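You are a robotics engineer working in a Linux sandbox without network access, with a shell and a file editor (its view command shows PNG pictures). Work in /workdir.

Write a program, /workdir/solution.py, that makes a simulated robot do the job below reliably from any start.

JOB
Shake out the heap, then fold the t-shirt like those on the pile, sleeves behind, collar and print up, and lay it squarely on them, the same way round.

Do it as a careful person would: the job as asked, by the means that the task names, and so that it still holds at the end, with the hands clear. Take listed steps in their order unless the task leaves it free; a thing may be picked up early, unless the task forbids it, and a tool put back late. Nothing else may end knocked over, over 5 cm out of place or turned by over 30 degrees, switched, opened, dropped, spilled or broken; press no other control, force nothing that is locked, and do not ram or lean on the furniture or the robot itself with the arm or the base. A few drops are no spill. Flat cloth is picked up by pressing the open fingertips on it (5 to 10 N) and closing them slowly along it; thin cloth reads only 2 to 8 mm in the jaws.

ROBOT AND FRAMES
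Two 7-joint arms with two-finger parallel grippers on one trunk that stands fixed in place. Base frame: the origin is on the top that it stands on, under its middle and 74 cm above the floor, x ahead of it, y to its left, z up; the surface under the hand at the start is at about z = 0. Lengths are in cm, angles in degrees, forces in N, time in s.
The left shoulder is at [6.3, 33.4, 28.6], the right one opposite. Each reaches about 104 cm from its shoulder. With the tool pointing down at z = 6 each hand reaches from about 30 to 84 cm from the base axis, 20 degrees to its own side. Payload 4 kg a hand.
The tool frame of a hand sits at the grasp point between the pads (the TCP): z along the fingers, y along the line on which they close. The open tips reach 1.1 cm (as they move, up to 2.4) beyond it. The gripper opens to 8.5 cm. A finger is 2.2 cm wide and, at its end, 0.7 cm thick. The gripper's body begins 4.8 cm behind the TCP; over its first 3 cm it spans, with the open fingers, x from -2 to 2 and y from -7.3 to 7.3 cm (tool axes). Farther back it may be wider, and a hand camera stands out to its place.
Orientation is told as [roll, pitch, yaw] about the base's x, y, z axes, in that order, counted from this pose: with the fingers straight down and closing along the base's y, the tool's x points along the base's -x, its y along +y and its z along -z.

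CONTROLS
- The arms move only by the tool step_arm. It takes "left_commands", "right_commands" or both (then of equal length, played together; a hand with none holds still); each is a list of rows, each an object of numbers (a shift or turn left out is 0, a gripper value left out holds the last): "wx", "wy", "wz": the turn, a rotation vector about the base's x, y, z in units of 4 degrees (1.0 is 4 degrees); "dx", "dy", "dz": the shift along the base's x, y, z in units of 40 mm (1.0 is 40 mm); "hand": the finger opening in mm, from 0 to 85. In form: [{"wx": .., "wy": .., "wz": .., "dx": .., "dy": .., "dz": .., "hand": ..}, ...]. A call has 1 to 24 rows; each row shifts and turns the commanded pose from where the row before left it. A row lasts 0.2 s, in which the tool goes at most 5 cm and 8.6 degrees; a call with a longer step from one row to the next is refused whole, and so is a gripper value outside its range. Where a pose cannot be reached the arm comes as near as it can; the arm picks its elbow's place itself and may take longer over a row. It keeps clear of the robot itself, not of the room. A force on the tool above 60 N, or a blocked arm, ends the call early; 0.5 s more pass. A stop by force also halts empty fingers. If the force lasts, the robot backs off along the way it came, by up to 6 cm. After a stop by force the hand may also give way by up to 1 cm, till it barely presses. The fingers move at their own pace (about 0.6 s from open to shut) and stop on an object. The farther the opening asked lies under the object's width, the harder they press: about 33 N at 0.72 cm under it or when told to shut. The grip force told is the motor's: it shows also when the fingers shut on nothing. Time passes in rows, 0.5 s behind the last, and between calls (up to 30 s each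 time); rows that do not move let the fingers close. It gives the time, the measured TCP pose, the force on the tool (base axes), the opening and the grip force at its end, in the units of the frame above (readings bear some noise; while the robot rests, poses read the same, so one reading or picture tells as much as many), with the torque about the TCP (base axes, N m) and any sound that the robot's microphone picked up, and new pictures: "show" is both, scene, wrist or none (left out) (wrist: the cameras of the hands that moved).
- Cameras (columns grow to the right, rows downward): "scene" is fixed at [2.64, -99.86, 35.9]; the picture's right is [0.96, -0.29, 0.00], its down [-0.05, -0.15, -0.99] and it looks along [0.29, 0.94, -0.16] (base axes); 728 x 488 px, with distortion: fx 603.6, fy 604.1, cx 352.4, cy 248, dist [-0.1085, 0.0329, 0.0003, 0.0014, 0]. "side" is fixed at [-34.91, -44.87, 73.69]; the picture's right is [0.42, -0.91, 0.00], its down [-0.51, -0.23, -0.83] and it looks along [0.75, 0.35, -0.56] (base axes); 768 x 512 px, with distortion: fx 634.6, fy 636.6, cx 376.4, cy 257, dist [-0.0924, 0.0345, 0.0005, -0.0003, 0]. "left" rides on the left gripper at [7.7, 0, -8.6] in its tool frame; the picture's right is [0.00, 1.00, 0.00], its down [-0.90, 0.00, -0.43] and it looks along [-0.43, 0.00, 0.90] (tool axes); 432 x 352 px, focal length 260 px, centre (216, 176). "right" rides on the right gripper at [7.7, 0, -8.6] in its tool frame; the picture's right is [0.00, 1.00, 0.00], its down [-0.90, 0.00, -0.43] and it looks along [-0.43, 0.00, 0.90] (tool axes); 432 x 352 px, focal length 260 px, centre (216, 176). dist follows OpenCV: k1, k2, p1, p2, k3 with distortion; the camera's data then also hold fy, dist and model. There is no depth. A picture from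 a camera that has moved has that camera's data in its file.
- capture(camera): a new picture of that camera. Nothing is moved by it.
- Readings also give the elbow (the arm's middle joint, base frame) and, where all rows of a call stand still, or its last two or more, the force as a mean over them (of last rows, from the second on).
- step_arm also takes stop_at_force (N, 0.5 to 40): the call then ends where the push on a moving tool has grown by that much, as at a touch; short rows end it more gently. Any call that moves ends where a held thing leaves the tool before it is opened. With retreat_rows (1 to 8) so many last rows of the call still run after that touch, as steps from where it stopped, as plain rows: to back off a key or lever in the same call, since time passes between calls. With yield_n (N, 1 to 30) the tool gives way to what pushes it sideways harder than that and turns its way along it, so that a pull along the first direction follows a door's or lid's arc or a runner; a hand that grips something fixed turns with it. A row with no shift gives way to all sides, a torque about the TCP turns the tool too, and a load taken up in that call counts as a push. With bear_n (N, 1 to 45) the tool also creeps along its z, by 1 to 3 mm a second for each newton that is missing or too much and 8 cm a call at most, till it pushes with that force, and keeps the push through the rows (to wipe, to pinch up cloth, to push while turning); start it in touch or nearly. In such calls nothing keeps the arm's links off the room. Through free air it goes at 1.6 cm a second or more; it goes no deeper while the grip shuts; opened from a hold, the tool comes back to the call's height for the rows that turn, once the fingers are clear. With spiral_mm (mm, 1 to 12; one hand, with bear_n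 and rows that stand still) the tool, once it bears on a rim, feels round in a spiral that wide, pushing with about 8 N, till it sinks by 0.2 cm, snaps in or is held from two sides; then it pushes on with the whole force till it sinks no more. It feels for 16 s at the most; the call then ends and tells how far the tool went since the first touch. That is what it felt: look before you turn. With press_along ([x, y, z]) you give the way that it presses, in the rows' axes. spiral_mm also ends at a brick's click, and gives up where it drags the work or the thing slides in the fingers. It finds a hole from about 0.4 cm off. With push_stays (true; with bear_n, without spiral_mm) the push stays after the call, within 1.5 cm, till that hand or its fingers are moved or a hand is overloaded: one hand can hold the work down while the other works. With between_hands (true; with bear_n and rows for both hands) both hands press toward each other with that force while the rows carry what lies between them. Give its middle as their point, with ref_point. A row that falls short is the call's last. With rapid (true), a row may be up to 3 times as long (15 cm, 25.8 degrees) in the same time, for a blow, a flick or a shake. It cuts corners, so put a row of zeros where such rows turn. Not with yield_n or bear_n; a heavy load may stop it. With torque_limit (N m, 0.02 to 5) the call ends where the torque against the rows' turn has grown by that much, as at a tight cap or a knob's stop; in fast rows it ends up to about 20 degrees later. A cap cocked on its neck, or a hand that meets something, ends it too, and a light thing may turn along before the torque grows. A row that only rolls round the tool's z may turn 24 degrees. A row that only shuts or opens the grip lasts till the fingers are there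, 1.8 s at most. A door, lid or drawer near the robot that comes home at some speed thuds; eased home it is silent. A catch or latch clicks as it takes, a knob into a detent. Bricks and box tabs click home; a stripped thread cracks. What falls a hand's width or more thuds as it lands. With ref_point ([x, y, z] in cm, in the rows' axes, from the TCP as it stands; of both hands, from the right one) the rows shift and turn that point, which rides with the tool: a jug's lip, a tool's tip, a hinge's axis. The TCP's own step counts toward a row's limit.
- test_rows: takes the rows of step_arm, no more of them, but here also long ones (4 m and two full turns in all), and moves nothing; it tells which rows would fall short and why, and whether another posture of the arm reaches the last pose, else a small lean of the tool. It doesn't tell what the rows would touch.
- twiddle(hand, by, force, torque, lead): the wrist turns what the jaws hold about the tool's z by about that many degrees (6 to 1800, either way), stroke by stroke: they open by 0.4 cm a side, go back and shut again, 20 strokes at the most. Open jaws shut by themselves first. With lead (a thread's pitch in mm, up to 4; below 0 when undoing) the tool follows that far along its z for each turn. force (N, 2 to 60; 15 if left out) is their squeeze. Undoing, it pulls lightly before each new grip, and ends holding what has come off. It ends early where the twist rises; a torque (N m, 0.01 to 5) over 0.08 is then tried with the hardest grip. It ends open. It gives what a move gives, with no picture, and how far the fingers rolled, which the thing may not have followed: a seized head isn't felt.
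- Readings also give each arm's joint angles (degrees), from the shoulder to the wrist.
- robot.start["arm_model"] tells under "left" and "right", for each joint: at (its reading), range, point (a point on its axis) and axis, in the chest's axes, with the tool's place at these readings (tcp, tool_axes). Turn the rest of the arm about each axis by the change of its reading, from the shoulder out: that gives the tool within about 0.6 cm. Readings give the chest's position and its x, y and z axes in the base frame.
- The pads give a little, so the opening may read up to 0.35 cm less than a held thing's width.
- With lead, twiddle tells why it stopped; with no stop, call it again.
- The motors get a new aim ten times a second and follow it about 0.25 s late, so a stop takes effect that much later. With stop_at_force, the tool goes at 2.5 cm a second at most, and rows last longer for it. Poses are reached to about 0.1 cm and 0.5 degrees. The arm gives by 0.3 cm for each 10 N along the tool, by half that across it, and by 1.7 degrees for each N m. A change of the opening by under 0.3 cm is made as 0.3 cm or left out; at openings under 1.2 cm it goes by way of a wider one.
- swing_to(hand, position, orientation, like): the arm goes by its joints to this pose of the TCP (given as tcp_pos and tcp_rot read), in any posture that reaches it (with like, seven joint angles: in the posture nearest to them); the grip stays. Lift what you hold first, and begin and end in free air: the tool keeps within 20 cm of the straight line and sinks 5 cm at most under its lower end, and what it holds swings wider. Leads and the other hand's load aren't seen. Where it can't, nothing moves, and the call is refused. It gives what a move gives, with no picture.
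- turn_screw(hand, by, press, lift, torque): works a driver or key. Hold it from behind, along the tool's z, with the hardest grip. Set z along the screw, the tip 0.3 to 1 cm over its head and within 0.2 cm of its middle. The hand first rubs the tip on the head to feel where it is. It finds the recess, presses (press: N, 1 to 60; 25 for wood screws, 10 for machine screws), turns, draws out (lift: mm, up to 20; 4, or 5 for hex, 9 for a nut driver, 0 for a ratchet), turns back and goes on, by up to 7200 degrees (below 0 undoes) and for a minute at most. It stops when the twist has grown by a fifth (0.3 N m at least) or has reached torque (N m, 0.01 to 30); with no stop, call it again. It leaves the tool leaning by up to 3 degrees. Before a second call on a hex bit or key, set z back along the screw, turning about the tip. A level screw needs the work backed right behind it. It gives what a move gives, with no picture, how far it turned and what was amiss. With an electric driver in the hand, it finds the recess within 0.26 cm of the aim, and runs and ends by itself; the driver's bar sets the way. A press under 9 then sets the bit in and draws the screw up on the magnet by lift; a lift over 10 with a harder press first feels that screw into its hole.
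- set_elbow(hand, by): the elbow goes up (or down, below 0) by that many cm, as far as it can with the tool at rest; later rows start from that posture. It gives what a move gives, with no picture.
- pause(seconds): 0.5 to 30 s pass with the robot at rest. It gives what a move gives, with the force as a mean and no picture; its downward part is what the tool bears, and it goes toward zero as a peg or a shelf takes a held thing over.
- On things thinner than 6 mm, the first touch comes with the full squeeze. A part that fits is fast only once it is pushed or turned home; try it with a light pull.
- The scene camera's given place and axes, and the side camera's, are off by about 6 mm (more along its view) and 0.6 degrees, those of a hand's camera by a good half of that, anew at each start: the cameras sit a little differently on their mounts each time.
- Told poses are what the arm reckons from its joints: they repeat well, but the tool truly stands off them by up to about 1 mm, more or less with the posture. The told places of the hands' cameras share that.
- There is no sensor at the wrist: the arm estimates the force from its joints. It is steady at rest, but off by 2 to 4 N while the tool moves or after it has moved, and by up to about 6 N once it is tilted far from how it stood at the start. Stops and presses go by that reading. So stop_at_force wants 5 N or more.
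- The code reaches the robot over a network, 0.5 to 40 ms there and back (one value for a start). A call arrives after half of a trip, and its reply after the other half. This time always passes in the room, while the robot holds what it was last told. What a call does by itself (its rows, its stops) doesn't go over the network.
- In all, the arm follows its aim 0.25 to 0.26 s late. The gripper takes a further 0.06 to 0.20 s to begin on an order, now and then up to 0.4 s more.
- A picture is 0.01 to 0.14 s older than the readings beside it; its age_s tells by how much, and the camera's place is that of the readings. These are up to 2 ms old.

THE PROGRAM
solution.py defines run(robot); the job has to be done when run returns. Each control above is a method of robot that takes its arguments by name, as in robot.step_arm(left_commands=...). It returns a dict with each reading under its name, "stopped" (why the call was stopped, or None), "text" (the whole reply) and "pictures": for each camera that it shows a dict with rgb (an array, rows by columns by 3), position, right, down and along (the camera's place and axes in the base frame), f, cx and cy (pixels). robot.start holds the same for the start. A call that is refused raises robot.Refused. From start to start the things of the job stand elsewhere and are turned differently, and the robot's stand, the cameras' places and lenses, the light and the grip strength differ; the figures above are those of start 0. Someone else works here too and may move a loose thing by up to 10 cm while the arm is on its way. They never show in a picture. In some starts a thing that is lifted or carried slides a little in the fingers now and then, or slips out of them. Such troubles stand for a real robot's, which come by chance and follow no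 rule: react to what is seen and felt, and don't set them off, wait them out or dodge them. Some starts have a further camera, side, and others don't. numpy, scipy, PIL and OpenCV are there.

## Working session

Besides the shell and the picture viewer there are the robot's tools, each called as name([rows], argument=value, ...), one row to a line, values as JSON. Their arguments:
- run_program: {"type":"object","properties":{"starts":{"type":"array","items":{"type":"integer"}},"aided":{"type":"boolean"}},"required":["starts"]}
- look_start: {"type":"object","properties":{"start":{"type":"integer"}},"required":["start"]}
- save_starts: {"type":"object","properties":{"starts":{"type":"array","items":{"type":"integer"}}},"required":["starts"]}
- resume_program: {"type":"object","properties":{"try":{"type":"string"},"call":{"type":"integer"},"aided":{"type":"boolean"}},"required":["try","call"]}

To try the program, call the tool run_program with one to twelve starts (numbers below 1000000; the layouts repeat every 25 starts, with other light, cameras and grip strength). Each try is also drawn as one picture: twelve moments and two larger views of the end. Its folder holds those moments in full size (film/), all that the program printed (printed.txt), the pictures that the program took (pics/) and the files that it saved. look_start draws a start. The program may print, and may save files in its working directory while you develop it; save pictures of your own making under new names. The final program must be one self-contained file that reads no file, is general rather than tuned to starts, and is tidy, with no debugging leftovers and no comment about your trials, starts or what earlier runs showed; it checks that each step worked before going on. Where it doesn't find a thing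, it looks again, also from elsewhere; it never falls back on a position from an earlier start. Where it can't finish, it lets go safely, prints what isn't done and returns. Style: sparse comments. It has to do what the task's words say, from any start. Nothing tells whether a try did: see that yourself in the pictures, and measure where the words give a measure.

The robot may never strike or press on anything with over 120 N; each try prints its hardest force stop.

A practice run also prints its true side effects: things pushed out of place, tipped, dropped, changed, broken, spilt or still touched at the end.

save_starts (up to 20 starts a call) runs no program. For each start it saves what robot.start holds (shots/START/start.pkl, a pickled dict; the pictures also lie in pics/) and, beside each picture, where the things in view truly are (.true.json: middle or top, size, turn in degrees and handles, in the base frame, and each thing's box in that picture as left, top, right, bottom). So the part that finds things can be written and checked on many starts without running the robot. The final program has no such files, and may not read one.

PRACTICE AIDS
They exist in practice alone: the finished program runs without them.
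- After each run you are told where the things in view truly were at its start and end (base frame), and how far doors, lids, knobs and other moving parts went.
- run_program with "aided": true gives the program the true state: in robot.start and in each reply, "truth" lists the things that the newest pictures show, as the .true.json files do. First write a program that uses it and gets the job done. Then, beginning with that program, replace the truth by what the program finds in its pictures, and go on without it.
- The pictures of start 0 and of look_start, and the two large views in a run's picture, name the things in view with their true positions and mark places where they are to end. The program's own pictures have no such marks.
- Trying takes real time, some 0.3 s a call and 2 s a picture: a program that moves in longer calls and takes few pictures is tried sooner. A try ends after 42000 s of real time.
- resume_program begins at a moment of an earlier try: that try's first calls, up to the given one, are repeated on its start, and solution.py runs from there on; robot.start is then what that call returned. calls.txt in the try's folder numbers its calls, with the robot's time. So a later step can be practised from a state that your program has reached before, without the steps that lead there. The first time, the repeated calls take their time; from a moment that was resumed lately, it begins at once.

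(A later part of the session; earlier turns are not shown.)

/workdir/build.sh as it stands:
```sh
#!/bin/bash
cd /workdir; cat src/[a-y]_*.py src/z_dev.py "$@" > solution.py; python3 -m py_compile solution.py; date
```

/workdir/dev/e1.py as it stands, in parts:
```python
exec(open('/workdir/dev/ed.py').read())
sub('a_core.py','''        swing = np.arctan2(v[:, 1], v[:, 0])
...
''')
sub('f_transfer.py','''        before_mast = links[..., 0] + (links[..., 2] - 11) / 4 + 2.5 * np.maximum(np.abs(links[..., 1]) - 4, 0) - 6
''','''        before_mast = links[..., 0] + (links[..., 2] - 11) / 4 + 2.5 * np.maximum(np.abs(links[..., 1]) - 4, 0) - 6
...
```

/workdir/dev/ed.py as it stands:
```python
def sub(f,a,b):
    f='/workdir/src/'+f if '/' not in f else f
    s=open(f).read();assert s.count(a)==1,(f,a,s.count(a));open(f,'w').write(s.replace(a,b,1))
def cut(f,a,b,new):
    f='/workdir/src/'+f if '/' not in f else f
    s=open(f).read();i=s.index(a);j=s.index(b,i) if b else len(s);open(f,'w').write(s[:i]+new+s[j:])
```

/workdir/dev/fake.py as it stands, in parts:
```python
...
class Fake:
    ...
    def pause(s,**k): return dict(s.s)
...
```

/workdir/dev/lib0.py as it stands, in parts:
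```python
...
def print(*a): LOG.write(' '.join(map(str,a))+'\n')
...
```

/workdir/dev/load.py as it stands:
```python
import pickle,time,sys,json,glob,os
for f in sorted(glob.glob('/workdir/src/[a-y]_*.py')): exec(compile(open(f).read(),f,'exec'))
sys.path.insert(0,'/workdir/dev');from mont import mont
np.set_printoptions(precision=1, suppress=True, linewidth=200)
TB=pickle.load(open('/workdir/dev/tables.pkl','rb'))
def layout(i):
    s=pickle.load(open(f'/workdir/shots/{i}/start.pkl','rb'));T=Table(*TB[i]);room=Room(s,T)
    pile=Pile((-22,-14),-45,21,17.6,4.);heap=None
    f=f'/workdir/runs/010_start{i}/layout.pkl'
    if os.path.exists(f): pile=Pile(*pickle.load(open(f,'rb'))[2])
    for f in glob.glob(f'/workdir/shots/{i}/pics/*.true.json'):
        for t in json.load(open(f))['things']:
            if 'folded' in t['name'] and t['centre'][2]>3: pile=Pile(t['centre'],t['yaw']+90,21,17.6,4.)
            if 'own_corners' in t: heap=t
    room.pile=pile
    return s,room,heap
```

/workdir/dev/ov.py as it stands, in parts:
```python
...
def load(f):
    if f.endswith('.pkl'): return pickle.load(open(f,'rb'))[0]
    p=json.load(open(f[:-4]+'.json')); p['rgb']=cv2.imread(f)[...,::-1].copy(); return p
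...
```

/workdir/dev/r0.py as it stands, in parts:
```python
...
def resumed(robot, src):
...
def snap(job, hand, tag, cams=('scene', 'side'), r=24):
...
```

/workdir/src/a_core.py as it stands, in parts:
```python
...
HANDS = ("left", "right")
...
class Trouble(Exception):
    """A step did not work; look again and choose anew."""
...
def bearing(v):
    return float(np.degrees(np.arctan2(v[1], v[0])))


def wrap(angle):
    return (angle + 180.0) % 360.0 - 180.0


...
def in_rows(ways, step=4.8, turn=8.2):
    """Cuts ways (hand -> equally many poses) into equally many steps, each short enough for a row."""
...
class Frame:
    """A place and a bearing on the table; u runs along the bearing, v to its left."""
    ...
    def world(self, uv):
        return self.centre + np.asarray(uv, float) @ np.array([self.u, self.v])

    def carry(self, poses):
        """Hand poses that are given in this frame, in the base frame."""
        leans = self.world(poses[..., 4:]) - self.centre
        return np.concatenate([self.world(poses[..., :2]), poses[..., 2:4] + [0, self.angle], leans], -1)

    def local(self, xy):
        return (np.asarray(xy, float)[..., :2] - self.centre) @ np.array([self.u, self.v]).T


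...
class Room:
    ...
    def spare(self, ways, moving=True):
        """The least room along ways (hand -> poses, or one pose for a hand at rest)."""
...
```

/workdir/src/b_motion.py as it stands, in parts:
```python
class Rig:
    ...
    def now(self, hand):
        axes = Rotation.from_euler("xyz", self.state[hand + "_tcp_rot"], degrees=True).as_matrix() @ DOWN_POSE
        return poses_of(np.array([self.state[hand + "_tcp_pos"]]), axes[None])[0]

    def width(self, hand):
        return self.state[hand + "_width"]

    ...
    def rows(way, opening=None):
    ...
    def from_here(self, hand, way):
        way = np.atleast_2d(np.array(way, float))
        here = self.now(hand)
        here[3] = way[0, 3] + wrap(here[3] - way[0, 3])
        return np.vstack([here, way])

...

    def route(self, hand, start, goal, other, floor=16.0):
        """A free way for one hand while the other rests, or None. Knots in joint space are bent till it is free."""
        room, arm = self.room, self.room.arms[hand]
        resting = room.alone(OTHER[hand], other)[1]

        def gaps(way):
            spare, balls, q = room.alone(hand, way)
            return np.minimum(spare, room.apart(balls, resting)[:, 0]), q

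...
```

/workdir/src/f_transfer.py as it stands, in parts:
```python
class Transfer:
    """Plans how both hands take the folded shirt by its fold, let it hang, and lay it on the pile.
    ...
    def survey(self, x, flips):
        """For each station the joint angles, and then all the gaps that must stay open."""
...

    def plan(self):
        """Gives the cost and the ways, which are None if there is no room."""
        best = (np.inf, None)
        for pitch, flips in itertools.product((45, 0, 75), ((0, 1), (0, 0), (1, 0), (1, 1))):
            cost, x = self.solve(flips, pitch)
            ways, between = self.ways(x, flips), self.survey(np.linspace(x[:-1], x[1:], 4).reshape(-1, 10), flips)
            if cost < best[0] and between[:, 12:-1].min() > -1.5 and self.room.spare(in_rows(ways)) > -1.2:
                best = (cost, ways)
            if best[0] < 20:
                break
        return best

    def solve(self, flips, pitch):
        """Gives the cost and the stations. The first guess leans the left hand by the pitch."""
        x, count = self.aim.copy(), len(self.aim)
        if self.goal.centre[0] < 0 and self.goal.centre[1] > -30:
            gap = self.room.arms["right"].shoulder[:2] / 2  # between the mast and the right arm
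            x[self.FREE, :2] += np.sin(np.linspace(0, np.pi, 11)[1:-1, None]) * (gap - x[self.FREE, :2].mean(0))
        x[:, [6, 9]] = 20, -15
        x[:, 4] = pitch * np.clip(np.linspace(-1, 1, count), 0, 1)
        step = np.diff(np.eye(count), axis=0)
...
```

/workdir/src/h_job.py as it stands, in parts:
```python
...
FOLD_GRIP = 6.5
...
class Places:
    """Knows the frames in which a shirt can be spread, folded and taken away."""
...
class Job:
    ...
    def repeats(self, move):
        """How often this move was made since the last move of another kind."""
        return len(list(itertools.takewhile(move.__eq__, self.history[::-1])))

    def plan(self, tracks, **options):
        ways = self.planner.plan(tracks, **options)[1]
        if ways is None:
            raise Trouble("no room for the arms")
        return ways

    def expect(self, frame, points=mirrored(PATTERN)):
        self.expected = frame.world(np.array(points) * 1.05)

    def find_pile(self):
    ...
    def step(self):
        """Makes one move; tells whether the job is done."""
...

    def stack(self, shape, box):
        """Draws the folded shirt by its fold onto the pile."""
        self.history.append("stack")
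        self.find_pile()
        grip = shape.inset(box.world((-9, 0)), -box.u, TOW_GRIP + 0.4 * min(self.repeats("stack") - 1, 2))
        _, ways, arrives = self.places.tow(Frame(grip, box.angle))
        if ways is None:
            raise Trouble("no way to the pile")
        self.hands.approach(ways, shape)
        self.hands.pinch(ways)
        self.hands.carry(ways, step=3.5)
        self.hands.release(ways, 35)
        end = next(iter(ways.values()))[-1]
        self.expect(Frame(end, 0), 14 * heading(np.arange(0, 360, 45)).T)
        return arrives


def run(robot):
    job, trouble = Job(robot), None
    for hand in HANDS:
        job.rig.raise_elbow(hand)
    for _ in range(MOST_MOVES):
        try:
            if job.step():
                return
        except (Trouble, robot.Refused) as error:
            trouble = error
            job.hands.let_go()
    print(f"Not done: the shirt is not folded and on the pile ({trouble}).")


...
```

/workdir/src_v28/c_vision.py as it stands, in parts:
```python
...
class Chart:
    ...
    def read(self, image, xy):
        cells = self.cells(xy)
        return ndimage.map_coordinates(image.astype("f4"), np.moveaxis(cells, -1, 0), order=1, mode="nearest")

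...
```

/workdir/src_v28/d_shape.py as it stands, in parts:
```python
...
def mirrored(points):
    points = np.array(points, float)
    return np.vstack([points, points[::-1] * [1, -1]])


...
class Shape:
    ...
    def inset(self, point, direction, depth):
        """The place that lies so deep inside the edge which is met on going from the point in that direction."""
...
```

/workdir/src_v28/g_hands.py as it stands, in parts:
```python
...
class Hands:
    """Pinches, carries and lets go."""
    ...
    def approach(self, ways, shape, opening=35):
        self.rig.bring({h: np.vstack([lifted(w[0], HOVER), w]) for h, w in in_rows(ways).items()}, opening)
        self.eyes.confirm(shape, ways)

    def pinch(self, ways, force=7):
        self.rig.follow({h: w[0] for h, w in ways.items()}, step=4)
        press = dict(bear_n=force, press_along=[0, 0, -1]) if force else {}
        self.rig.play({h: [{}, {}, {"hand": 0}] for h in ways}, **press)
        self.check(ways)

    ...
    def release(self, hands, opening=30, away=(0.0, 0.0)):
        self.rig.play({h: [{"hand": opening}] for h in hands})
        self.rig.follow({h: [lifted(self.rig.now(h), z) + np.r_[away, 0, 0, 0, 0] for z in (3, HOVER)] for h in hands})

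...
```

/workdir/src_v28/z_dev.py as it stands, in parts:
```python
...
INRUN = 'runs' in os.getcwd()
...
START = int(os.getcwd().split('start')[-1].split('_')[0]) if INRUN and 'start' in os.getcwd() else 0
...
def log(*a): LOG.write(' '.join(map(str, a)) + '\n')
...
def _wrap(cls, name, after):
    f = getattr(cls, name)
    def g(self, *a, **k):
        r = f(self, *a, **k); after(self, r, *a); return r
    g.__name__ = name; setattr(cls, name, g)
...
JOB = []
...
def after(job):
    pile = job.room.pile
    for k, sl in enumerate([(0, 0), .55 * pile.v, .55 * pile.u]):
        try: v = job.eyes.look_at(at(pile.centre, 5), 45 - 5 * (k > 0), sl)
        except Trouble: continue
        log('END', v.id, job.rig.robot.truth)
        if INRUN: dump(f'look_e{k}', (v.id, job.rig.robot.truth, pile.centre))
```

```bash
cd /workdir && for d in runs/033_start*; do echo $d; grep -v '^#' $d/log.txt | cut -c1-190 | sed 's/, / /g;s/  */ /g'; done
```

```text
runs/033_start0
AT 3 | l off 0.0 rot 0 elbow [ 0.3 0.5 -0. ] q [21 3 1 121 -23 42 67] | r off 0.0 rot 0 elbow [ 1.1 -2. -0.1] q [22 22 -8 96 -25 57 -91]
AT 7 | l off 0.1 rot 0 elbow [ 1.1 1. -0. ] q [45 16 -6 97 -13 45 32] | r off 0.1 rot 0 elbow [-0. -0.3 -0. ] q [0 8 2 105 -21 74 -67]
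AT 10 | l off 0.1 rot 0 elbow [ 1.7 0.9 -0.1] q [59 36 -6 65 -8 56 16] | r off 0.1 rot 0 elbow [ 0.6 1.1 -0. ] q [-20 11 15 101 -18 84 -38]
AT 13 | l off 0.1 rot 0 elbow [ 1.6 0.6 -0.1] q [66 58 -7 31 -11 61 8] | r off 0.1 rot 0 elbow [ 2.5 2. -0.1] q [-35 21 20 92 -12 83 -20]
AT 16 | l off 0.1 rot 0 elbow [ 2.4 0.7 -0.3] q [70 65 -13 31 -17 58 4] | r off 0.1 rot 0 elbow [ 3.9 1.5 -0.2] q [-49 22 24 105 -11 70 -1]
AT 19 | l off 0.1 rot 0 elbow [ 3.4 0.8 -0.9] q [73 81 -24 24 -26 55 9] | r off 0.1 rot 0 elbow [ 6.6 0.2 -0.7] q [-69 34 25 113 -13 52 23]
runs/033_start1
AT 3 | l off 0.1 rot 0 elbow [-2.2 -4.2 -0.5] q [44 30 24 83 -31 77 -60] | r off 0.1 rot 0 elbow [ 0.2 -0.2 0. ] q [30 -3 -4 129 -15 30 24]
AT 7 | l off 0.0 rot 0 elbow [-2.9 -4.2 -0.4] q [56 26 28 84 -37 70 -97] | r off 0.2 rot 0 elbow [ 0. -0.3 0.1] q [19 1 20 114 -27 63 91]
AT 10 | l off 0.1 rot 0 elbow [-4.4 -4.6 -0.8] q [68 29 32 81 -38 63 -130] | r off 0.1 rot 0 elbow [ 0.8 3.3 -0.2] q [12 13 29 101 -27 80 129]
AT 13 | l off 0.1 rot 0 elbow [-5.1 -4.6 -1. ] q [69 36 31 77 -50 60 -152] | r off 0.1 rot 0 elbow [ 1.3 4.3 -0.3] q [4 23 26 91 -22 85 156]
AT 16 | l off 0.0 rot 0 elbow [-5.4 -3.2 -0.8] q [75 43 25 79 -62 51 -154] | r off 0.0 rot 0 elbow [ 2.6 4.5 -0.4] q [-5 21 30 109 -17 71 172]
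AT 19 | l off 0.1 rot 0 elbow [-2.3 -1.1 -0.2] q [70 67 12 55 -70 64 -148] | r off 0.1 rot 0 elbow [-0.5 -0.5 0. ] q [-42 33 0 116 5 55 164]
runs/033_start11
AT 3 | l off 0.0 rot 0 elbow [-0.6 -0.5 -0.1] q [63 11 11 112 3 32 -9] | r off 0.1 rot 0 elbow [ 0.7 -2.3 -0.1] q [10 28 -8 85 -14 77 -58]
AT 7 | l off 0.1 rot 0 elbow [-0.8 -0.4 -0. ] q [69 23 8 86 0 46 -6] | r off 0.1 rot 0 elbow [-0. -0.7 0. ] q [-9 16 0 95 -15 84 -44]
AT 10 | l off 0.0 rot 0 elbow [-0.2 -0.1 -0. ] q [69 36 4 64 -7 55 -1] | r off 0.1 rot 0 elbow [ 0.3 0.5 -0.1] q [-24 14 8 97 -13 86 -30]
AT 13 | l off 0.2 rot 0 elbow [ 1.7 0.7 -0.2] q [61 58 -9 32 -22 69 5] | r off 0.0 rot 0 elbow [ 1.4 1.3 -0.1] q [-36 17 15 96 -10 82 -18]
AT 16 | l off 0.1 rot 0 elbow [ 3.6 1.4 -0.8] q [62 69 -20 32 -33 64 9] | r off 0.1 rot 0 elbow [ 3. 1.3 -0.2] q [-49 19 21 110 -8 68 1]
AT 19 | l off 0.1 rot 0 elbow [ 2.9 0.7 -0.5] q [74 82 -19 23 -34 58 -4] | r off 0.1 rot 0 elbow [ 5.8 0.3 -0.5] q [-70 33 23 114 -10 50 25]
runs/033_start12
AT 3 | l off 0.1 rot 0 elbow [ 0.3 1.2 -0.1] q [14 36 -3 73 -15 89 134] | r off 0.1 rot 0 elbow [ 0.9 -0.4 0. ] q [60 17 -2 103 22 45 135]
AT 7 | l off 0.1 rot 0 elbow [ 1.8 1.7 -0.1] q [37 19 -10 92 -20 78 107] | r off 0.1 rot 0 elbow [-2. -0.3 -0. ] q [76 -8 -21 122 21 65 105]
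AT 10 | l off 0.1 rot 0 elbow [ 3.5 1.2 -0.2] q [56 19 -18 93 -20 65 82] | r off 0.1 rot 0 elbow [-2.8 -3.7 -0.2] q [90 -8 -47 120 11 82 74]
AT 13 | l off 0.1 rot 0 elbow [ 3.8 -0.2 -0.2] q [80 23 -16 93 -14 43 60] | r off 0.1 rot 0 elbow [ 1.1 10.8 -1.7] q [120 20 -61 108 9 88 30]
AT 16 | l off 0.1 rot 0 elbow [11.8 -1.8 -2.7] q [67 37 -43 92 -1 55 40] | r off 0.1 rot 1 elbow [ 1.9 8.3 -1.2] q [136 25 -36 106 20 75 32]
TROUBLE the left hand fell short
AT 19 | l off 3.6 rot 19 elbow [ 7.4 -1.1 -1.1] q [84 47 -22 92 -20 64 40] | r off 2.8 rot 4 elbow [ 2.4 7.3 -1. ] q [142 34 -25 109 37 54 22]
runs/033_start13
AT 3 | l off 0.1 rot 0 elbow [ 0.4 1. -0. ] q [23 25 -2 92 -28 62 91] | r off 0.1 rot 0 elbow [ 0.6 -1.7 -0. ] q [9 10 -12 113 -20 45 -110]
AT 7 | l off 0.1 rot 0 elbow [ 0.2 0.2 -0. ] q [36 24 2 86 -27 59 55] | r off 0.2 rot 0 elbow [ 0.2 -1.8 -0. ] q [-5 13 -10 99 -20 64 -74]
AT 10 | l off 0.1 rot 0 elbow [-0.5 -0.6 0. ] q [48 27 6 81 -24 54 28] | r off 0.2 rot 0 elbow [-0.1 -2.9 -0.1] q [-14 21 -13 89 -17 73 -53]
AT 13 | l off 0.1 rot 0 elbow [-2.2 -1.8 -0.1] q [62 34 15 73 -21 50 1] | r off 0.1 rot 0 elbow [-0.5 -3.8 -0.3] q [-19 30 -14 78 -12 80 -33]
AT 16 | l off 0.1 rot 0 elbow [-3.2 -1.5 -0.3] q [74 43 16 71 -20 42 -12] | r off 0.1 rot 0 elbow [-1.2 -3.1 -0.2] q [-32 27 -12 97 -12 70 -14]
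AT 19 | l off 0.1 rot 0 elbow [-3. -0.9 -0.2] q [81 58 14 60 -23 36 -21] | r off 0.1 rot 0 elbow [-2.1 -2.4 -0.2] q [-48 35 -9 109 -7 53 4]
runs/033_start18
AT 3 | l off 0.1 rot 0 elbow [ 0.3 1.3 -0. ] q [13 35 -3 75 -16 88 136] | r off 0.1 rot 0 elbow [ 1.3 -0.6 -0.1] q [56 16 -5 104 20 43 137]
AT 7 | l off 0.1 rot 0 elbow [ 2.1 1.4 -0.1] q [41 12 -16 104 -25 65 89] | r off 0.1 rot 0 elbow [-12.1 -5. -1.3] q [75 -25 -27 128 9 65 120]
AT 10 | l off 0.1 rot 0 elbow [ 3.1 0.6 -0.2] q [61 14 -19 101 -24 57 55] | r off 0.1 rot 0 elbow [-12.2 -18.3 -4.7] q [79 -29 -50 123 -2 78 111]
AT 13 | l off 0.1 rot 1 elbow [ 4.2 0.6 -0.3] q [66 22 -19 97 -27 60 38] | r off 0.1 rot 1 elbow [ -7.9 -15.5 -3.2] q [82 -23 -58 124 -5 79 114]
AT 16 | l off 0.1 rot 1 elbow [ 7. 0.1 -0.9] q [73 41 -22 92 -32 68 36] | r off 0.1 rot 0 elbow [ -7. -16.1 -4.5] q [41 -28 -101 118 -15 64 111]
AT 19 | l off 0.0 rot 0 elbow [13.4 -1.4 -3.4] q [76 59 -33 104 -47 44 53] | r off 0.1 rot 0 elbow [ -6. -18.3 -7.1] q [22 -47 -120 108 -32 52 117]
runs/033_start2
AT 3 | l off 0.1 rot 0 elbow [ 0.6 1.2 -0.1] q [22 34 -3 77 -16 90 143] | r off 0.1 rot 0 elbow [-4.9 1.2 -0.4] q [114 13 41 117 30 40 -80]
AT 7 | l off 0.1 rot 1 elbow [ 1.6 1.1 -0.1] q [46 17 -8 98 -26 74 99] | r off 0.0 rot 0 elbow [ 1.2 1.4 -0. ] q [145 -12 7 129 31 77 -112]
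AT 10 | l off 0.2 rot 0 elbow [ 2.4 0.7 -0.1] q [62 16 -12 100 -29 66 64] | r off 0.1 rot 0 elbow [-0. -0.3 0.1] q [153 -6 -10 123 19 84 -115]
AT 13 | l off 0.1 rot 1 elbow [ 3.1 0.3 -0.2] q [73 24 -12 96 -33 67 40] | r off 0.0 rot 0 elbow [0.2 0.7 0.1] q [154 1 -13 118 12 80 -102]
AT 16 | l off 0.1 rot 0 elbow [ 5.4 -0.5 -0.5] q [82 36 -17 100 -42 61 38] | r off 0.1 rot 0 elbow [ 0.7 3.3 -0.2] q [156 21 -14 107 18 70 -112]
AT 19 | l off 0.0 rot 0 elbow [16.7 -1. -5.5] q [73 70 -37 102 -51 48 102] | r off 0.1 rot 0 elbow [ 0.6 3. -0.1] q [161 37 -9 101 26 54 -119]
runs/033_start22
AT 3 | l off 0.1 rot 0 elbow [ 0.5 1.2 -0. ] q [21 31 -3 82 -19 83 131] | r off 0.1 rot 0 elbow [ 0.9 -0.4 -0.1] q [59 7 -6 116 23 42 129]
AT 7 | l off 0.1 rot 0 elbow [ 1.7 1.1 -0.1] q [44 11 -13 104 -26 65 87] | r off 0.2 rot 0 elbow [-11.7 -4.6 -1.2] q [75 -24 -26 129 9 66 124]
AT 10 | l off 0.0 rot 0 elbow [ 2.2 0.5 -0.1] q [62 11 -15 105 -27 58 54] | r off 0.1 rot 0 elbow [-12.5 -17.2 -4.1] q [82 -29 -45 125 0 76 118]
AT 13 | l off 0.1 rot 0 elbow [ 3.7 0.4 -0.2] q [69 20 -17 100 -32 58 33] | r off 0.1 rot 0 elbow [ -7.3 -14.8 -2.8] q [83 -22 -58 123 -5 76 120]
AT 16 | l off 0.1 rot 0 elbow [ 7. -0.6 -0.8] q [76 34 -23 104 -42 50 32] | r off 0.1 rot 0 elbow [ -6.9 -16.6 -5.1] q [36 -31 -105 113 -18 68 120]
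AT 19 | l off 0.1 rot 0 elbow [20.2 -0.6 -8.4] q [68 75 -46 102 -49 38 96] | r off 0.0 rot 0 elbow [ -5.9 -17.4 -6.7] q [20 -48 -122 102 -34 60 125]
runs/033_start23
AT 3 | l off 0.1 rot 0 elbow [0.2 0.5 0. ] q [14 36 0 74 -25 85 -55] | r off 0.1 rot 0 elbow [ 0.5 -0.6 -0. ] q [41 13 -1 108 -3 41 5]
AT 7 | l off 0.1 rot 0 elbow [0.3 0.3 0. ] q [38 39 0 61 -30 78 -91] | r off 0.0 rot 0 elbow [-0. -1.5 -0.1] q [14 -5 17 118 -18 59 70]
AT 10 | l off 0.1 rot 0 elbow [-0.2 -0.2 0.1] q [55 48 5 44 -29 71 -118] | r off 0.1 rot 0 elbow [ 1.3 1.5 -0. ] q [-5 6 38 108 -20 76 120]
AT 13 | l off 0.1 rot 0 elbow [-0.9 -0.5 0. ] q [70 60 11 30 -27 50 -138] | r off 0.1 rot 0 elbow [ 7. 4. -1.2] q [-28 25 42 89 -23 84 154]
AT 16 | l off 0.1 rot 0 elbow [-0.5 -0.1 0. ] q [74 63 7 33 -31 56 -144] | r off 0.1 rot 0 elbow [ 7.5 2.3 -1. ] q [-38 22 42 108 -19 69 169]
AT 19 | l off 0.1 rot 0 elbow [ 1.7 0.6 -0.3] q [69 81 -10 23 -43 69 -128] | r off 0.1 rot 0 elbow [ 2.5 0.2 -0.1] q [-78 27 12 123 -7 44 173]
runs/033_start24
AT 3 | l off 0.1 rot 0 elbow [0.4 1.2 0. ] q [17 34 -3 78 -18 86 134] | r off 0.1 rot 0 elbow [ 1. -0.5 0. ] q [57 12 -4 109 17 43 138]
AT 7 | l off 0.1 rot 0 elbow [ 2.4 1.3 -0.1] q [47 15 -15 100 -26 65 94] | r off 0.1 rot 0 elbow [-14.4 -7.9 -2.1] q [73 -26 -33 127 5 69 110]
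AT 10 | l off 0.1 rot 0 elbow [ 3.7 0.5 -0.2] q [67 20 -18 94 -23 58 68] | r off 0.1 rot 0 elbow [-11.8 -19.4 -5.8] q [67 -30 -63 117 -10 83 95]
AT 13 | l off 0.1 rot 0 elbow [ 4.4 0. -0.4] q [76 27 -18 88 -23 57 53] | r off 0.1 rot 0 elbow [ -8.3 -16.9 -4.7] q [55 -27 -83 112 -19 86 95]
AT 16 | l off 0.1 rot 0 elbow [ 6. -0.7 -0.7] q [80 34 -21 95 -30 56 49] | r off 0.1 rot 0 elbow [ -9.4 -19.6 -8. ] q [35 -39 -99 108 -28 72 101]
AT 19 | l off 0.1 rot 0 elbow [11.4 -1.3 -2.4] q [80 58 -28 103 -46 51 52] | r off 0.1 rot 0 elbow [ -8.5 -19.9 -10. ] q [19 -55 -112 101 -41 55 105]
runs/033_start3
AT 3 | l off 0.1 rot 0 elbow [ 0.3 0.5 -0. ] q [25 28 0 84 -17 80 -49] | r off 0.0 rot 0 elbow [ 0.6 -0.4 0. ] q [60 10 -1 110 11 49 143]
AT 7 | l off 0.1 rot 0 elbow [ 2.2 1. -0.1] q [55 19 -11 92 -18 71 -84] | r off 0.1 rot 0 elbow [-9.4 -3.9 -0.7] q [76 -20 -28 124 4 71 102]
AT 10 | l off 0.0 rot 0 elbow [ 3.5 0.2 -0.2] q [76 26 -15 81 -15 68 -106] | r off 0.1 rot 0 elbow [ -7.5 -13.2 -2.5] q [69 -20 -69 113 -8 82 70]
AT 13 | l off 0.1 rot 0 elbow [ 4.1 -0.5 -0.3] q [85 31 -15 82 -17 47 -114] | r off 0.1 rot 0 elbow [ -5.9 -13.9 -3.1] q [46 -22 -98 108 -26 84 68]
AT 16 | l off 0.1 rot 0 elbow [ 4.9 -1. -0.5] q [89 34 -17 88 -17 53 -114] | r off 0.1 rot 1 elbow [ -8.6 -17.7 -6.9] q [27 -39 -107 101 -29 77 76]
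AT 19 | l off 0.1 rot 0 elbow [11.3 -1.6 -2.8] q [80 59 -31 87 -20 65 -85] | r off 0.1 rot 0 elbow [ -7.5 -21.4 -12.2] q [20 -62 -110 97 -33 58 74]
runs/033_start9
AT 3 | l off 0.1 rot 0 elbow [ 0.4 1.3 -0.1] q [14 34 -3 76 -16 86 136] | r off 0.1 rot 0 elbow [ 1. -0.5 -0. ] q [58 16 -3 105 22 42 134]
AT 7 | l off 0.1 rot 0 elbow [ 2.1 1.5 -0.1] q [43 16 -13 98 -22 71 97] | r off 0.1 rot 0 elbow [-8. -3.2 -0.7] q [77 -18 -28 127 15 66 105]
AT 10 | l off 0.2 rot 0 elbow [ 3.4 0.8 -0.2] q [63 20 -16 92 -22 66 68] | r off 0.0 rot 0 elbow [ -7.1 -12.4 -2.2] q [80 -19 -59 120 3 79 84]
AT 13 | l off 0.1 rot 0 elbow [ 4.3 0.2 -0.4] q [74 27 -17 87 -21 64 52] | r off 0.1 rot 1 elbow [ -4.8 -12.2 -2.2] q [56 -18 -91 114 -6 81 82]
AT 16 | l off 0.1 rot 0 elbow [ 6.3 -0.5 -0.8] q [80 38 -21 88 -23 71 46] | r off 0.1 rot 1 elbow [ -7.6 -16.7 -5.6] q [30 -34 -108 110 -16 65 92]
AT 19 | l off 0.1 rot 0 elbow [ 8.8 -1.2 -1.5] q [85 56 -21 99 -40 61 34] | r off 0.0 rot 0 elbow [ -6.9 -18.7 -8.4] q [17 -53 -119 101 -26 48 92]
```

```bash
cd /workdir && grep -v '^#' runs/030*/log.txt | tail -5 | cut -c1-900; tail -4 runs/033_start12/log.txt | cut -c1-420; cat runs/033_start12/calls.txt | tail -3 | cut -c1-300
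```

```text
into mast 0.3s {'stopped': None, 'text': 'left hand would fall short: row 1, 2 (row 1: the arm would meet the other arm; short by 33.5 cm and 121.0 degrees; no clear posture reaches the last pose from here; it does with the tool turned by [15.0, 0.0, 0.0] degrees about the base axes)', 'left hand would fall short': 'row 1, 2 (row 1: the arm would meet the other arm; short by 33.5 cm and 121.0 degrees; no clear posture reaches the last pose from here; it does with the tool turned by [15.0, 0.0, 0.0] degrees about the base axes)', 'truth': [{'name': 'rumpled teal t-shirt', 'centre': [13.8, 12.1, 3.2], 'corners': [[6.6, 1.6, 0.8], [15.6, 1.4, 0.2], [18.1, 23.6, 0.3], [12.4, 23.4, 0.4]], 'top_z': 11.1, 'own_corners': [[9.0, 18.5, 0.1], [13.7, 12.9, 0.1], [8.3, 2.6, 0.1], [17.2, 21.0, 0.1]], 'lies_open': 0.21, 'neck': [16.6, 3.9, 0.5]}]}
into base 0.3s {'stopped': None, 'text': 'left hand would fall short: row 1, 2 (row 1: the arm would meet the other arm; short by 48.6 cm and 126.0 degrees; no clear posture reaches the last pose from here)', 'left hand would fall short': 'row 1, 2 (row 1: the arm would meet the other arm; short by 48.6 cm and 126.0 degrees; no clear posture reaches the last pose from here)', 'truth': [{'name': 'rumpled teal t-shirt', 'centre': [13.8, 12.1, 3.2], 'corners': [[6.6, 1.6, 0.8], [15.6, 1.4, 0.2], [18.1, 23.6, 0.3], [12.4, 23.4, 0.4]], 'top_z': 11.1, 'own_corners': [[9.0, 18.5, 0.1], [13.7, 12.9, 0.1], [8.3, 2.6, 0.1], [17.2, 21.0, 0.1]], 'lies_open': 0.21, 'neck': [16.6, 3.9, 0.5]}]}
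gap 0.3s {'stopped': None, 'text': 'left hand would fall short: row 1, 2, 3, 4, 5 (row 1: the arm would meet the other arm; short by 45.1 cm and 120.0 degrees; another posture of the arm reaches the last pose)', 'left hand would fall short': 'row 1, 2, 3, 4, 5 (row 1: the arm would meet the other arm; short by 45.1 cm and 120.0 degrees; another posture of the arm reaches the last pose)', 'truth': [{'name': 'rumpled teal t-shirt', 'centre': [13.8, 12.1, 3.2], 'corners': [[6.6, 1.6, 0.8], [15.6, 1.4, 0.2], [18.1, 23.6, 0.3], [12.4, 23.4, 0.4]], 'top_z': 11.1, 'own_corners': [[9.0, 18.5, 0.1], [13.7, 12.9, 0.1], [8.3, 2.6, 0.1], [17.2, 21.0, 0.1]], 'lies_open': 0.21, 'neck': [16.6, 3.9, 0.5]}]}
hands 0.5s {'stopped': None, 'text': 'left hand would fall short: row 1, 2 (row 1: joint 6, 7 at its end (1 is at the shoulder); short by 46.2 cm and 121.0 degrees; no clear posture reaches the last pose from here; it does with the tool turned by [-11.0, -11.0, 0.0] degrees about the base axes)\nright hand would fall short: row 1, 2 (row 1: joint 6, 7 at its end (1 is at the shoulder); short by 22.8 cm and 90.0 degrees; another posture of the arm reaches the last pose)', 'left hand would fall short': 'row 1, 2 (row 1: joint 6, 7 at its end (1 is at the shoulder); short by 46.2 cm and 121.0 degrees; no clear posture reaches the last pose from here; it does with the tool turned by [-11.0, -11.0, 0.0] degrees about the base axes)', 'right hand would fall short': 'row 1, 2 (row 1: joint 6, 7 at its end (1 is at the shoulder); short by 22.8 cm and 90.0 degrees; another posture of the arm reac
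far 0.3s {'stopped': None, 'text': 'left hand would fall short: row 1, 2 (row 1: the arm would meet the other arm; short by 49.7 cm and 130.0 degrees; no clear posture reaches the last pose from here)', 'left hand would fall short': 'row 1, 2 (row 1: the arm would meet the other arm; short by 49.7 cm and 130.0 degrees; no clear posture reaches the last pose from here)', 'truth': [{'name': 'rumpled teal t-shirt', 'centre': [13.8, 12.1, 3.2], 'corners': [[6.6, 1.6, 0.8], [15.6, 1.4, 0.2], [18.1, 23.6, 0.3], [12.4, 23.4, 0.4]], 'top_z': 11.1, 'own_corners': [[9.0, 18.5, 0.1], [13.7, 12.9, 0.1], [8.3, 2.6, 0.1], [17.2, 21.0, 0.1]], 'lies_open': 0.21, 'neck': [16.6, 3.9, 0.5]}]}
AT 16  | l off 0.1 rot 0 elbow [11.8 -1.8 -2.7] q [67, 37, -43, 92, -1, 55, 40] | r off 0.1 rot 1 elbow [ 1.9  8.3 -1.2] q [136, 25, -36, 106, 20, 75, 32]
#9 [26s t=28.3] step_arm/7 _run_module_as_main>_run_code>run  l [-15.5, -5.2, 11.4] F[0.4, -0.8, 0.6] w0.0/18.5 q[84, 47, -22, 92, -20, 64, 40] | r [-27.2, -11.4, 10.9] F[-0.3, 0.4, 0.3] w0.0/16.9 q[142, 34, -25, 109, 37, 54, 22]
TROUBLE the left hand fell short
AT 19  | l off 3.6 rot 19 elbow [ 7.4 -1.1 -1.1] q [84, 47, -22, 92, -20, 64, 40] | r off 2.8 rot 4 elbow [ 2.4  7.3 -1. ] q [142, 34, -25, 109, 37, 54, 22]
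7 21.8 s step_arm
8 25.9 s step_arm
9 28.3 s step_arm
```

```bash
cd /workdir && python3 - <<'EOF'
exec(open('dev/ed.py').read())
cut('f_transfer.py','    def plan(self):','    def solve(self','''    def plans(self):
        """The ways for which there is room, the best first."""
        found = []
        for pitch, flips in itertools.product((45, 0, 75), itertools.product((0, 1), (1, 0))):
            cost, x = self.solve(flips, pitch)
            ways, between = self.ways(x, flips), self.survey(np.linspace(x[:-1], x[1:], 4).reshape(-1, 10), flips)
            if between[:, 12:-1].min() > -1.5 and self.room.spare(in_rows(ways)) > -1.2:
                found.append((cost, ways))
        return [ways for _, ways in sorted(found, key=lambda f: f[0])]

''')
sub('b_motion.py','''    def route(self, hand''','''    def can_follow(self, ways):
        """Asks the robot whether it would get along these ways."""
        reply = self.robot.test_rows(**{h + "_commands": self.rows(self.from_here(h, w)) for h, w in ways.items()})
        return not any("fall short" in key for key in reply)

    def route(self, hand''')
cut('h_job.py','    def stack(self, shape, box):','def run(robot)','''    def stack(self, shape, box):
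        """Carries the folded shirt by its fold to the pile and lays it on."""
        depth = 0.3 + 0.4 * min(self.repeats("stack"), 2)
        self.history.append("stack")
        self.find_pile()
        pile = self.room.pile
        grips = [shape.inset(box.world((-9, s * FOLD_GRIP)), -box.u, depth) for s in (1, -1)]
        goal = Frame(pile.world(box.local(np.mean(grips, 0)) + [0.5, 0]), pile.angle)
        for ways in Transfer(self.room, grips, goal).plans():
            self.hands.approach(ways, shape)
            if self.rig.can_follow(ways):
                break
        else:
            raise Trouble("no way to the pile")
        self.hands.pinch(ways)
        self.hands.carry(ways, slice(1, 14), 3.5)
        self.rig.robot.pause(seconds=1.0)
        self.hands.carry(ways, slice(14, None), 2.5)
        self.hands.release(ways, 35)
        self.expect(pile, mirrored([(-12, 10), (12, 10)]))
        return True


''')
EOF
cat > dev/v1.py <<'EOF'
MOST_MOVES=10
_carry = Hands.carry
def _carry2(self, ways, part=slice(1, None), step=4.8):
    if JOB[0].history[-1] != 'stack' or not INRUN: return _carry(self, ways, part, step)
    w = ways['right']; n = len(w); lo, hi, _ = part.indices(n); cuts = sorted({lo, hi} | {k for k in (4, 16, 18) if lo < k < hi})
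    for i, j in zip(cuts, cuts[1:]):
        _carry(self, ways, slice(i, j), step)
        snap(JOB[0], 'right', f'{START} {j}', ('side',) if 'side' in self.rig.robot.start['pictures'] and w[-1, 0] < 0 and j > 4 else ('scene',), 22)
Hands.carry = _carry2
_wrap(Rig, 'can_follow', lambda r, ok, w: log('CAN', ok))
EOF
cat > dev/r8.py <<'EOF'
def run(robot):
    src = {202: ('016_start202', Frame((47.8, 2.8), 316))}[START]
    job = resumed(robot, src[0]); job.halved = True
    job.expect(src[1], mirrored([(-12, 11), (12, 11)]))
    job.places = Places(job.room, job.planner)
    job.step(); after(job)
EOF
./build.sh dev/r0.py dev/v1.py dev/r8.py
```

```text
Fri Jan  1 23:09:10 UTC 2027
```

resume_program(try="016_start202", call=153, aided=true)

```text
start 202: the program ran to its end; ended at 348 s after 45 calls; force stops 0; side effects: none; picture: runs/034_start202/film.png
truly, at the start (base frame, cm): rumpled teal t-shirt middle [13.8, 12.1, 3.2], its own corners (two of the hem, then the upper outer ends) [[9.0, 18.5, 0.1], [13.7, 12.9, 0.1], [8.3, 2.6, 0.1], [17.2, 21.0, 0.1]], the middle of its top edge [16.6, 3.9, 0.5], 21% lying open
truly, at the end (base frame, cm): rumpled teal t-shirt middle [-23.9, -8.7, 5.6], its own corners (two of the hem, then the upper outer ends) [[-14.1, -3.8, 3.3], [-15.5, -14.1, 5.7], [-19.0, -15.4, 5.6], [-20.2, -1.1, 1.9]], the middle of its top edge [-13.4, -11.0, 4.8], 28% lying open; folded teal t-shirt middle [-23.2, -12.2, 3.6], turned -111.0 degrees; folded teal t-shirt middle [-23.4, -11.9, 1.5], turned -113.0 degrees; shirt board middle [-23.4, -11.8, 0.3], turned -112.0 degrees
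```

```bash
cd /workdir && grep -v '^#' runs/034*/log.txt | cut -c1-250; W=240 python3 dev/snaps.py 5 34
```

```text
LOOK 0 area 382 sun 40 at [47.4  3. ] views 1 hems [] open 0.27 top 3.6
HALVED True (array([47.8,  2.8]), -44) [21.8 18.1 97.1] [-3.3  0.3]
PILE [-23.7 -11.8] [-20.6  22.1  18.4   5. ]
MOVE stack {'l': ([44.6, 14.9, 2.7, -136.3], [-28.2, -3.2, 9.9]), 'r': ([35.6, 5.5, 2.7, -134.7], [-33.3, -15.2, 9.9])}
CAN True
END 4 {'name': 'rumpled teal t-shirt', 'centre': [-23.9, -8.7, 5.6], 'corners': [[-35.1, -14.8, 6.6], [-15.8, -21.1, 6.7], [-14.2, -0.1, 1.8], [-32.2, 0.9, 5.3]], 'top_z': 8.0, 'own_corners': [[-14.1, -3.8, 3.3], [-15.5, -14.1, 5.7], [-19.0, -15.4, 5
END 5 {'name': 'rumpled teal t-shirt', 'centre': [-23.9, -8.7, 5.6], 'corners': [[-35.1, -14.8, 6.6], [-15.8, -21.1, 6.7], [-14.2, -0.1, 1.8], [-32.2, 0.9, 5.3]], 'top_z': 8.0, 'own_corners': [[-14.1, -3.8, 3.3], [-15.5, -14.1, 5.7], [-19.0, -15.4, 5
END 6 {'name': 'rumpled teal t-shirt', 'centre': [-23.9, -8.7, 5.6], 'corners': [[-35.1, -14.8, 6.6], [-15.8, -21.1, 6.7], [-14.2, -0.1, 1.8], [-32.2, 0.9, 5.3]], 'top_z': 8.0, 'own_corners': [[-14.1, -3.8, 3.3], [-15.5, -14.1, 5.7], [-19.0, -15.4, 5
```

View /workdir/dev/a.png

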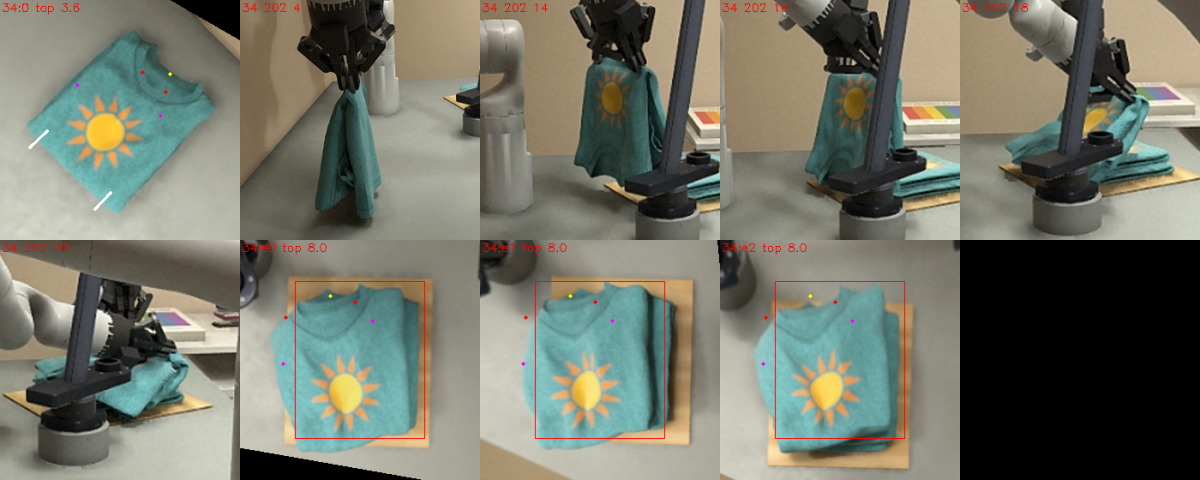

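```bash
cd /workdir && cat > dev/v2.py <<'EOF'
MOST_MOVES=10
def where(job, tag):
    l, r = (job.rig.now(h) for h in HANDS); m = (l[:3] + r[:3]) / 2; F = Frame(m, bearing(l - r) - 90); t = job.rig.robot.truth; P = job.room.pile
    if t: log('WHERE', tag, 'hands', P.local(m), round(m[2], 1), round(wrap(F.angle - P.angle)), 'w', job.rig.width('left'), job.rig.width('right'), 'rel', *[np.r_[F.local(p), p[2]] for p in t['own_corners'] + [t['neck'], t['centre']]])
_carry = Hands.carry
CUTS = (2, 4, 8, 11, 14, 15, 16, 17, 18, 19)
def _carry2(self, ways, part=slice(1, None), step=4.8):
    if JOB[0].history[-1] != 'stack' or not INRUN: return _carry(self, ways, part, step)
    w = ways['right']; n = len(w); lo, hi, _ = part.indices(n); cuts = sorted({lo, hi} | {k for k in CUTS if lo < k < hi})
    for i, j in zip(cuts, cuts[1:]):
        _carry(self, ways, slice(i, j), step)
        snap(JOB[0], 'right', f'{START} {j}', ('side',) if 'side' in self.rig.robot.start['pictures'] and w[-1, 0] < 0 and j > 4 else ('scene',), 22); where(JOB[0], j)
Hands.carry = _carry2
def _rel(hands, r, *a):
    if JOB[0].history[-1] == 'stack': snap(JOB[0], 'right', 'released', ('scene',), 22); where(JOB[0], 'released')
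_wrap(Hands, 'release', _rel)
_wrap(Rig, 'can_follow', lambda r, ok, w: log('CAN', ok))
EOF
./build.sh dev/r0.py dev/v2.py dev/r8.py
```

```text
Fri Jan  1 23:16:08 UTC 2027
```

resume_program(try="016_start202", call=153, aided=true)

```text
start 202: the program crashed; ended at 299 s after 18 calls; force stops 0; side effects: none; picture: runs/035_start202/film.png
truly, at the start (base frame, cm): rumpled teal t-shirt middle [13.8, 12.1, 3.2], its own corners (two of the hem, then the upper outer ends) [[9.0, 18.5, 0.1], [13.7, 12.9, 0.1], [8.3, 2.6, 0.1], [17.2, 21.0, 0.1]], the middle of its top edge [16.6, 3.9, 0.5], 21% lying open
truly, at the end (base frame, cm): rumpled teal t-shirt middle [47.1, 3.6, 1.4], its own corners (two of the hem, then the upper outer ends) [[54.3, -0.3, 0.9], [51.5, -3.7, 1.0], [47.9, -2.9, 0.9], [52.4, 9.2, 1.6]], the middle of its top edge [54.1, -4.3, 0.2], 27% lying open; folded teal t-shirt middle [-23.2, -12.2, 3.6], turned -111.0 degrees
Traceback (most recent call last):
  File "solution.py", line 1712, in run
    job.step(); after(job)
    ~~~~~~~~^^
  File "solution.py", line 1648, in _logged_step
    try: return _step(job)
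                ~~~~~^^^^^
  File "solution.py", line 1401, in step
    return self.stack(shape, box)
           ~~~~~~~~~~^^^^^^^^^^^^
  File "solution.py", line 1559, in stack
    self.hands.approach(ways, shape)
    ~~~~~~~~~~~~~~~~~~~^^^^^^^^^^^^^
  File "solution.py", line 1628, in g
    r = f(self, *a, **k); after(self, r, *a); return r
  File "solution.py", line 1161, in approach
    self.rig.bring({h: np.vstack([lifted(w[0], HOVER), w]) for h, w in in_rows(ways).items()}, opening)
    ~~~~~~~~~~~~~~^^^^^^^^^^^^^^^^^^^^^^^^^^^^^^^^^^^^^^^^^^^^^^^^^^^^^^^^^^^^^^^^^^^^^^^^^^^^^^^^^^^^^
  File "solution.py", line 409, in bring
    self.travel({h: g for h, g in goals.items() if h in ways or np.linalg.norm(self.now(h)[:3] - g[:3]) > 2}, opening)
    ~~~~~~~~~~~^^^^^^^^^^^^^^^^^^^^^^^^^^^^^^^^^^^^^^^^^^^^^^^^^^^^^^^^^^^^^^^^^^^^^^^^^^^^^^^^^^^^^^^^^^^^^^^^^^^^^^^
  File "solution.py", line 373, in travel
    self.follow({hand: way[1:]}, opening=opening)
    ~~~~~~~~~~~^^^^^^^^^^^^^^^^^^^^^^^^^^^^^^^^^^
  File "solution.py", line 308, in follow
    raise Trouble(stopped)
<run_path>.Trouble: stopped in row 5 (right hand): the arm was blocked (upper arm on something outside); the commanded pose is now the measured one
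```

```bash
cd /workdir && grep WHERE runs/035*/log.txt | cut -c7-250 | sed 's/  */ /g'; W=240 python3 dev/snaps.py 6 35
```

```text
(no output)
```

View /workdir/dev/a.png

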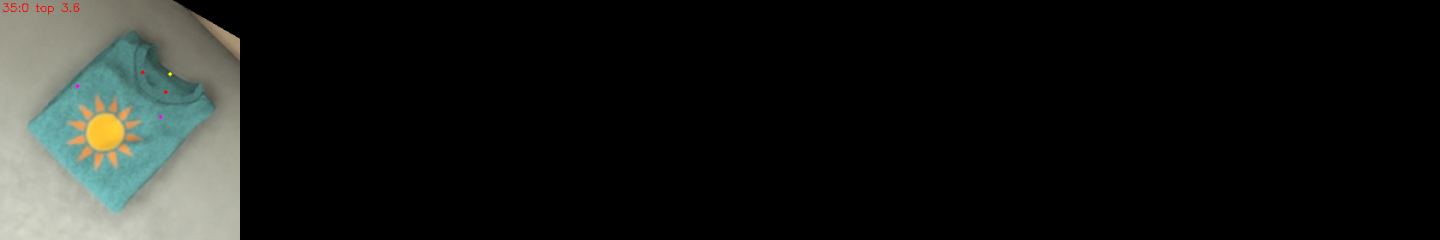

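```bash
cd /workdir && grep '^#' runs/035*/log.txt | cut -c1-200 | sed 's/, / /g' | tail -14; echo; grep '^#' runs/034*/log.txt | cut -c1-200 | sed 's/, / /g' | sed -n 14,20p; python3 -c "
import pickle;print(pickle.load(open('dev/tables.pkl','rb'))[2])"
```

```text
#5 [8s t=268.5] step_arm/24 look_at>bring>travel  r [-18.1 -14.4 37.8] F[-0.2 -2.0 -0.4] w8.52/0.0 q[42 -32 -50 103 -36 92 58]
#6 [12s t=273.3] swing_to/7 bring>travel>raise_elbow  r [-18.1 -14.4 37.7] F[1.3 -1.4 0.5] w8.52/0.0 q[134 -11 -4 104 -4 74 13]
#7 [14s t=276.2] step_arm/12 look_at>bring>travel  l [25.0 52.0 30.0] F[-0.1 -0.5 0.4] w8.47/0.1 q[-10 -6 32 113 3 72 -4]
#8 [15s t=277.2] pause/0 pile_at>look_at>settle  
#9 capture right look_at>view>picture
#10 [17s t=279.2] step_arm/3 find_pile>pile_at>beside  r [-28.9 -16.4 37.8] F[1.2 1.1 -0.5] w8.52/0.1 q[138 1 -17 94 1 72 -5]
#11 [17s t=280.2] pause/0 pile_at>beside>settle  
#12 capture right beside>view>picture
#13 [20s t=282.6] step_arm/5 find_pile>pile_at>beside  r [-7.3 -12.4 37.7] F[0.2 -0.7 0.1] w8.52/0.1 q[130 -18 11 109 -4 78 32]
#14 [20s t=283.6] pause/0 pile_at>beside>settle  
#15 capture right beside>view>picture
#16 [38s t=296.8] step_arm/24 approach>bring>travel  l [44.6 14.8 12.7] F[-1.0 1.9 -0.4] w3.52/0.0 q[7 37 -8 96 -16 61 132]
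#17 [40s t=298.3] step_arm/17 approach>bring>travel stopped in row 5 (right hand): the arm was blocked (upper arm on something outside); the commanded pose is now the measured one r [6.2 -5.2 34.9] 
#18 [40s t=299.3] pause/0 bring>travel>settle  

#14 [20s t=283.3] pause/0 pile_at>beside>settle  
#15 capture right beside>view>picture
#16 [36s t=296.1] step_arm/24 approach>bring>travel  l [44.6 14.9 12.7] F[-0.3 0.8 1.6] w3.52/0.1 q[7 36 -7 96 -16 61 133]
#17 [40s t=300.1] step_arm/15 approach>bring>travel  r [35.6 5.5 12.7] F[0.0 -0.1 -0.6] w3.55/0.0 q[58 26 6 114 0 21 171]
#18 test_rows  stack>g>can_follow
#19 [52s t=301.4] step_arm/3 step>stack>pinch  l [44.7 14.8 3.2] F[-1.0 0.2 7.8] w3.55/0.7 q[7 47 -8 99 -17 48 137] | r [35.6 5.6 3.1] F[-0.5 -1.4 9.0] w3.6/1.0 q[57 39 4 118 19 4 
#20 [78s t=302.9] step_arm/3 step>stack>pinch  l [44.7 14.7 3.3] F[-0.5 1.5 10.2] w0.4/34.9 q[7 46 -8 99 -17 48 136] | r [35.6 5.7 3.3] F[-0.6 0.0 6.3] w0.53/34.7 q[56 39 2 118 19 4
(array([80.89301577, 11.03086579]), -45.0)
```

```bash
cd /workdir; grep '^#17' runs/035*/log.txt | cut -c150-400; python3 - <<'EOF'
exec(open('/workdir/dev/load.py').read())
s,room,h=layout(2)
T=room.table
print(T.centre,T.angle)
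m=s['arm_model']['right']
print({k:np.round(v,2).tolist() if not isinstance(v,str) else v for k,v in m.items()})
EOF
ls runs/035*/ runs/035*/film
```

```text
d pose is now the measured one r [6.2, -5.2, 34.9] F[-0.3, -0.5, 0.1] w3.55/0.0 q[127, -23, 23, 118, 15, 64, 52]
[80.9 11. ] -45.0
runs/035_start202/:
calls.txt
film
film.png
log.txt
look_0.pkl
pics
pile.pkl
printed.txt
shape_0.pkl
solution.py
v000.pkl
v001.pkl
v002.pkl
v003.pkl

runs/035_start202/film:
00_259s.png
01_259s.png
02_273s.png
03_273s.png
04_273s.png
05_273s.png
06_297s.png
07_297s.png
08_297s.png
09_297s.png
10_299s.png
11_299s.pngTraceback (most recent call last):
  File "<stdin>", line 6, in <module>
    return _wrapfunc(a, 'round', decimals=decimals, out=out)
    return _wrapit(obj, method, *args, **kwds)
    result = getattr(arr, method)(*args, **kwds)
numpy._core._exceptions._UFuncOutputCastingError: Cannot cast ufunc 'multiply' output from dtype('float64') to dtype('bool') with casting rule 'same_kind'
```

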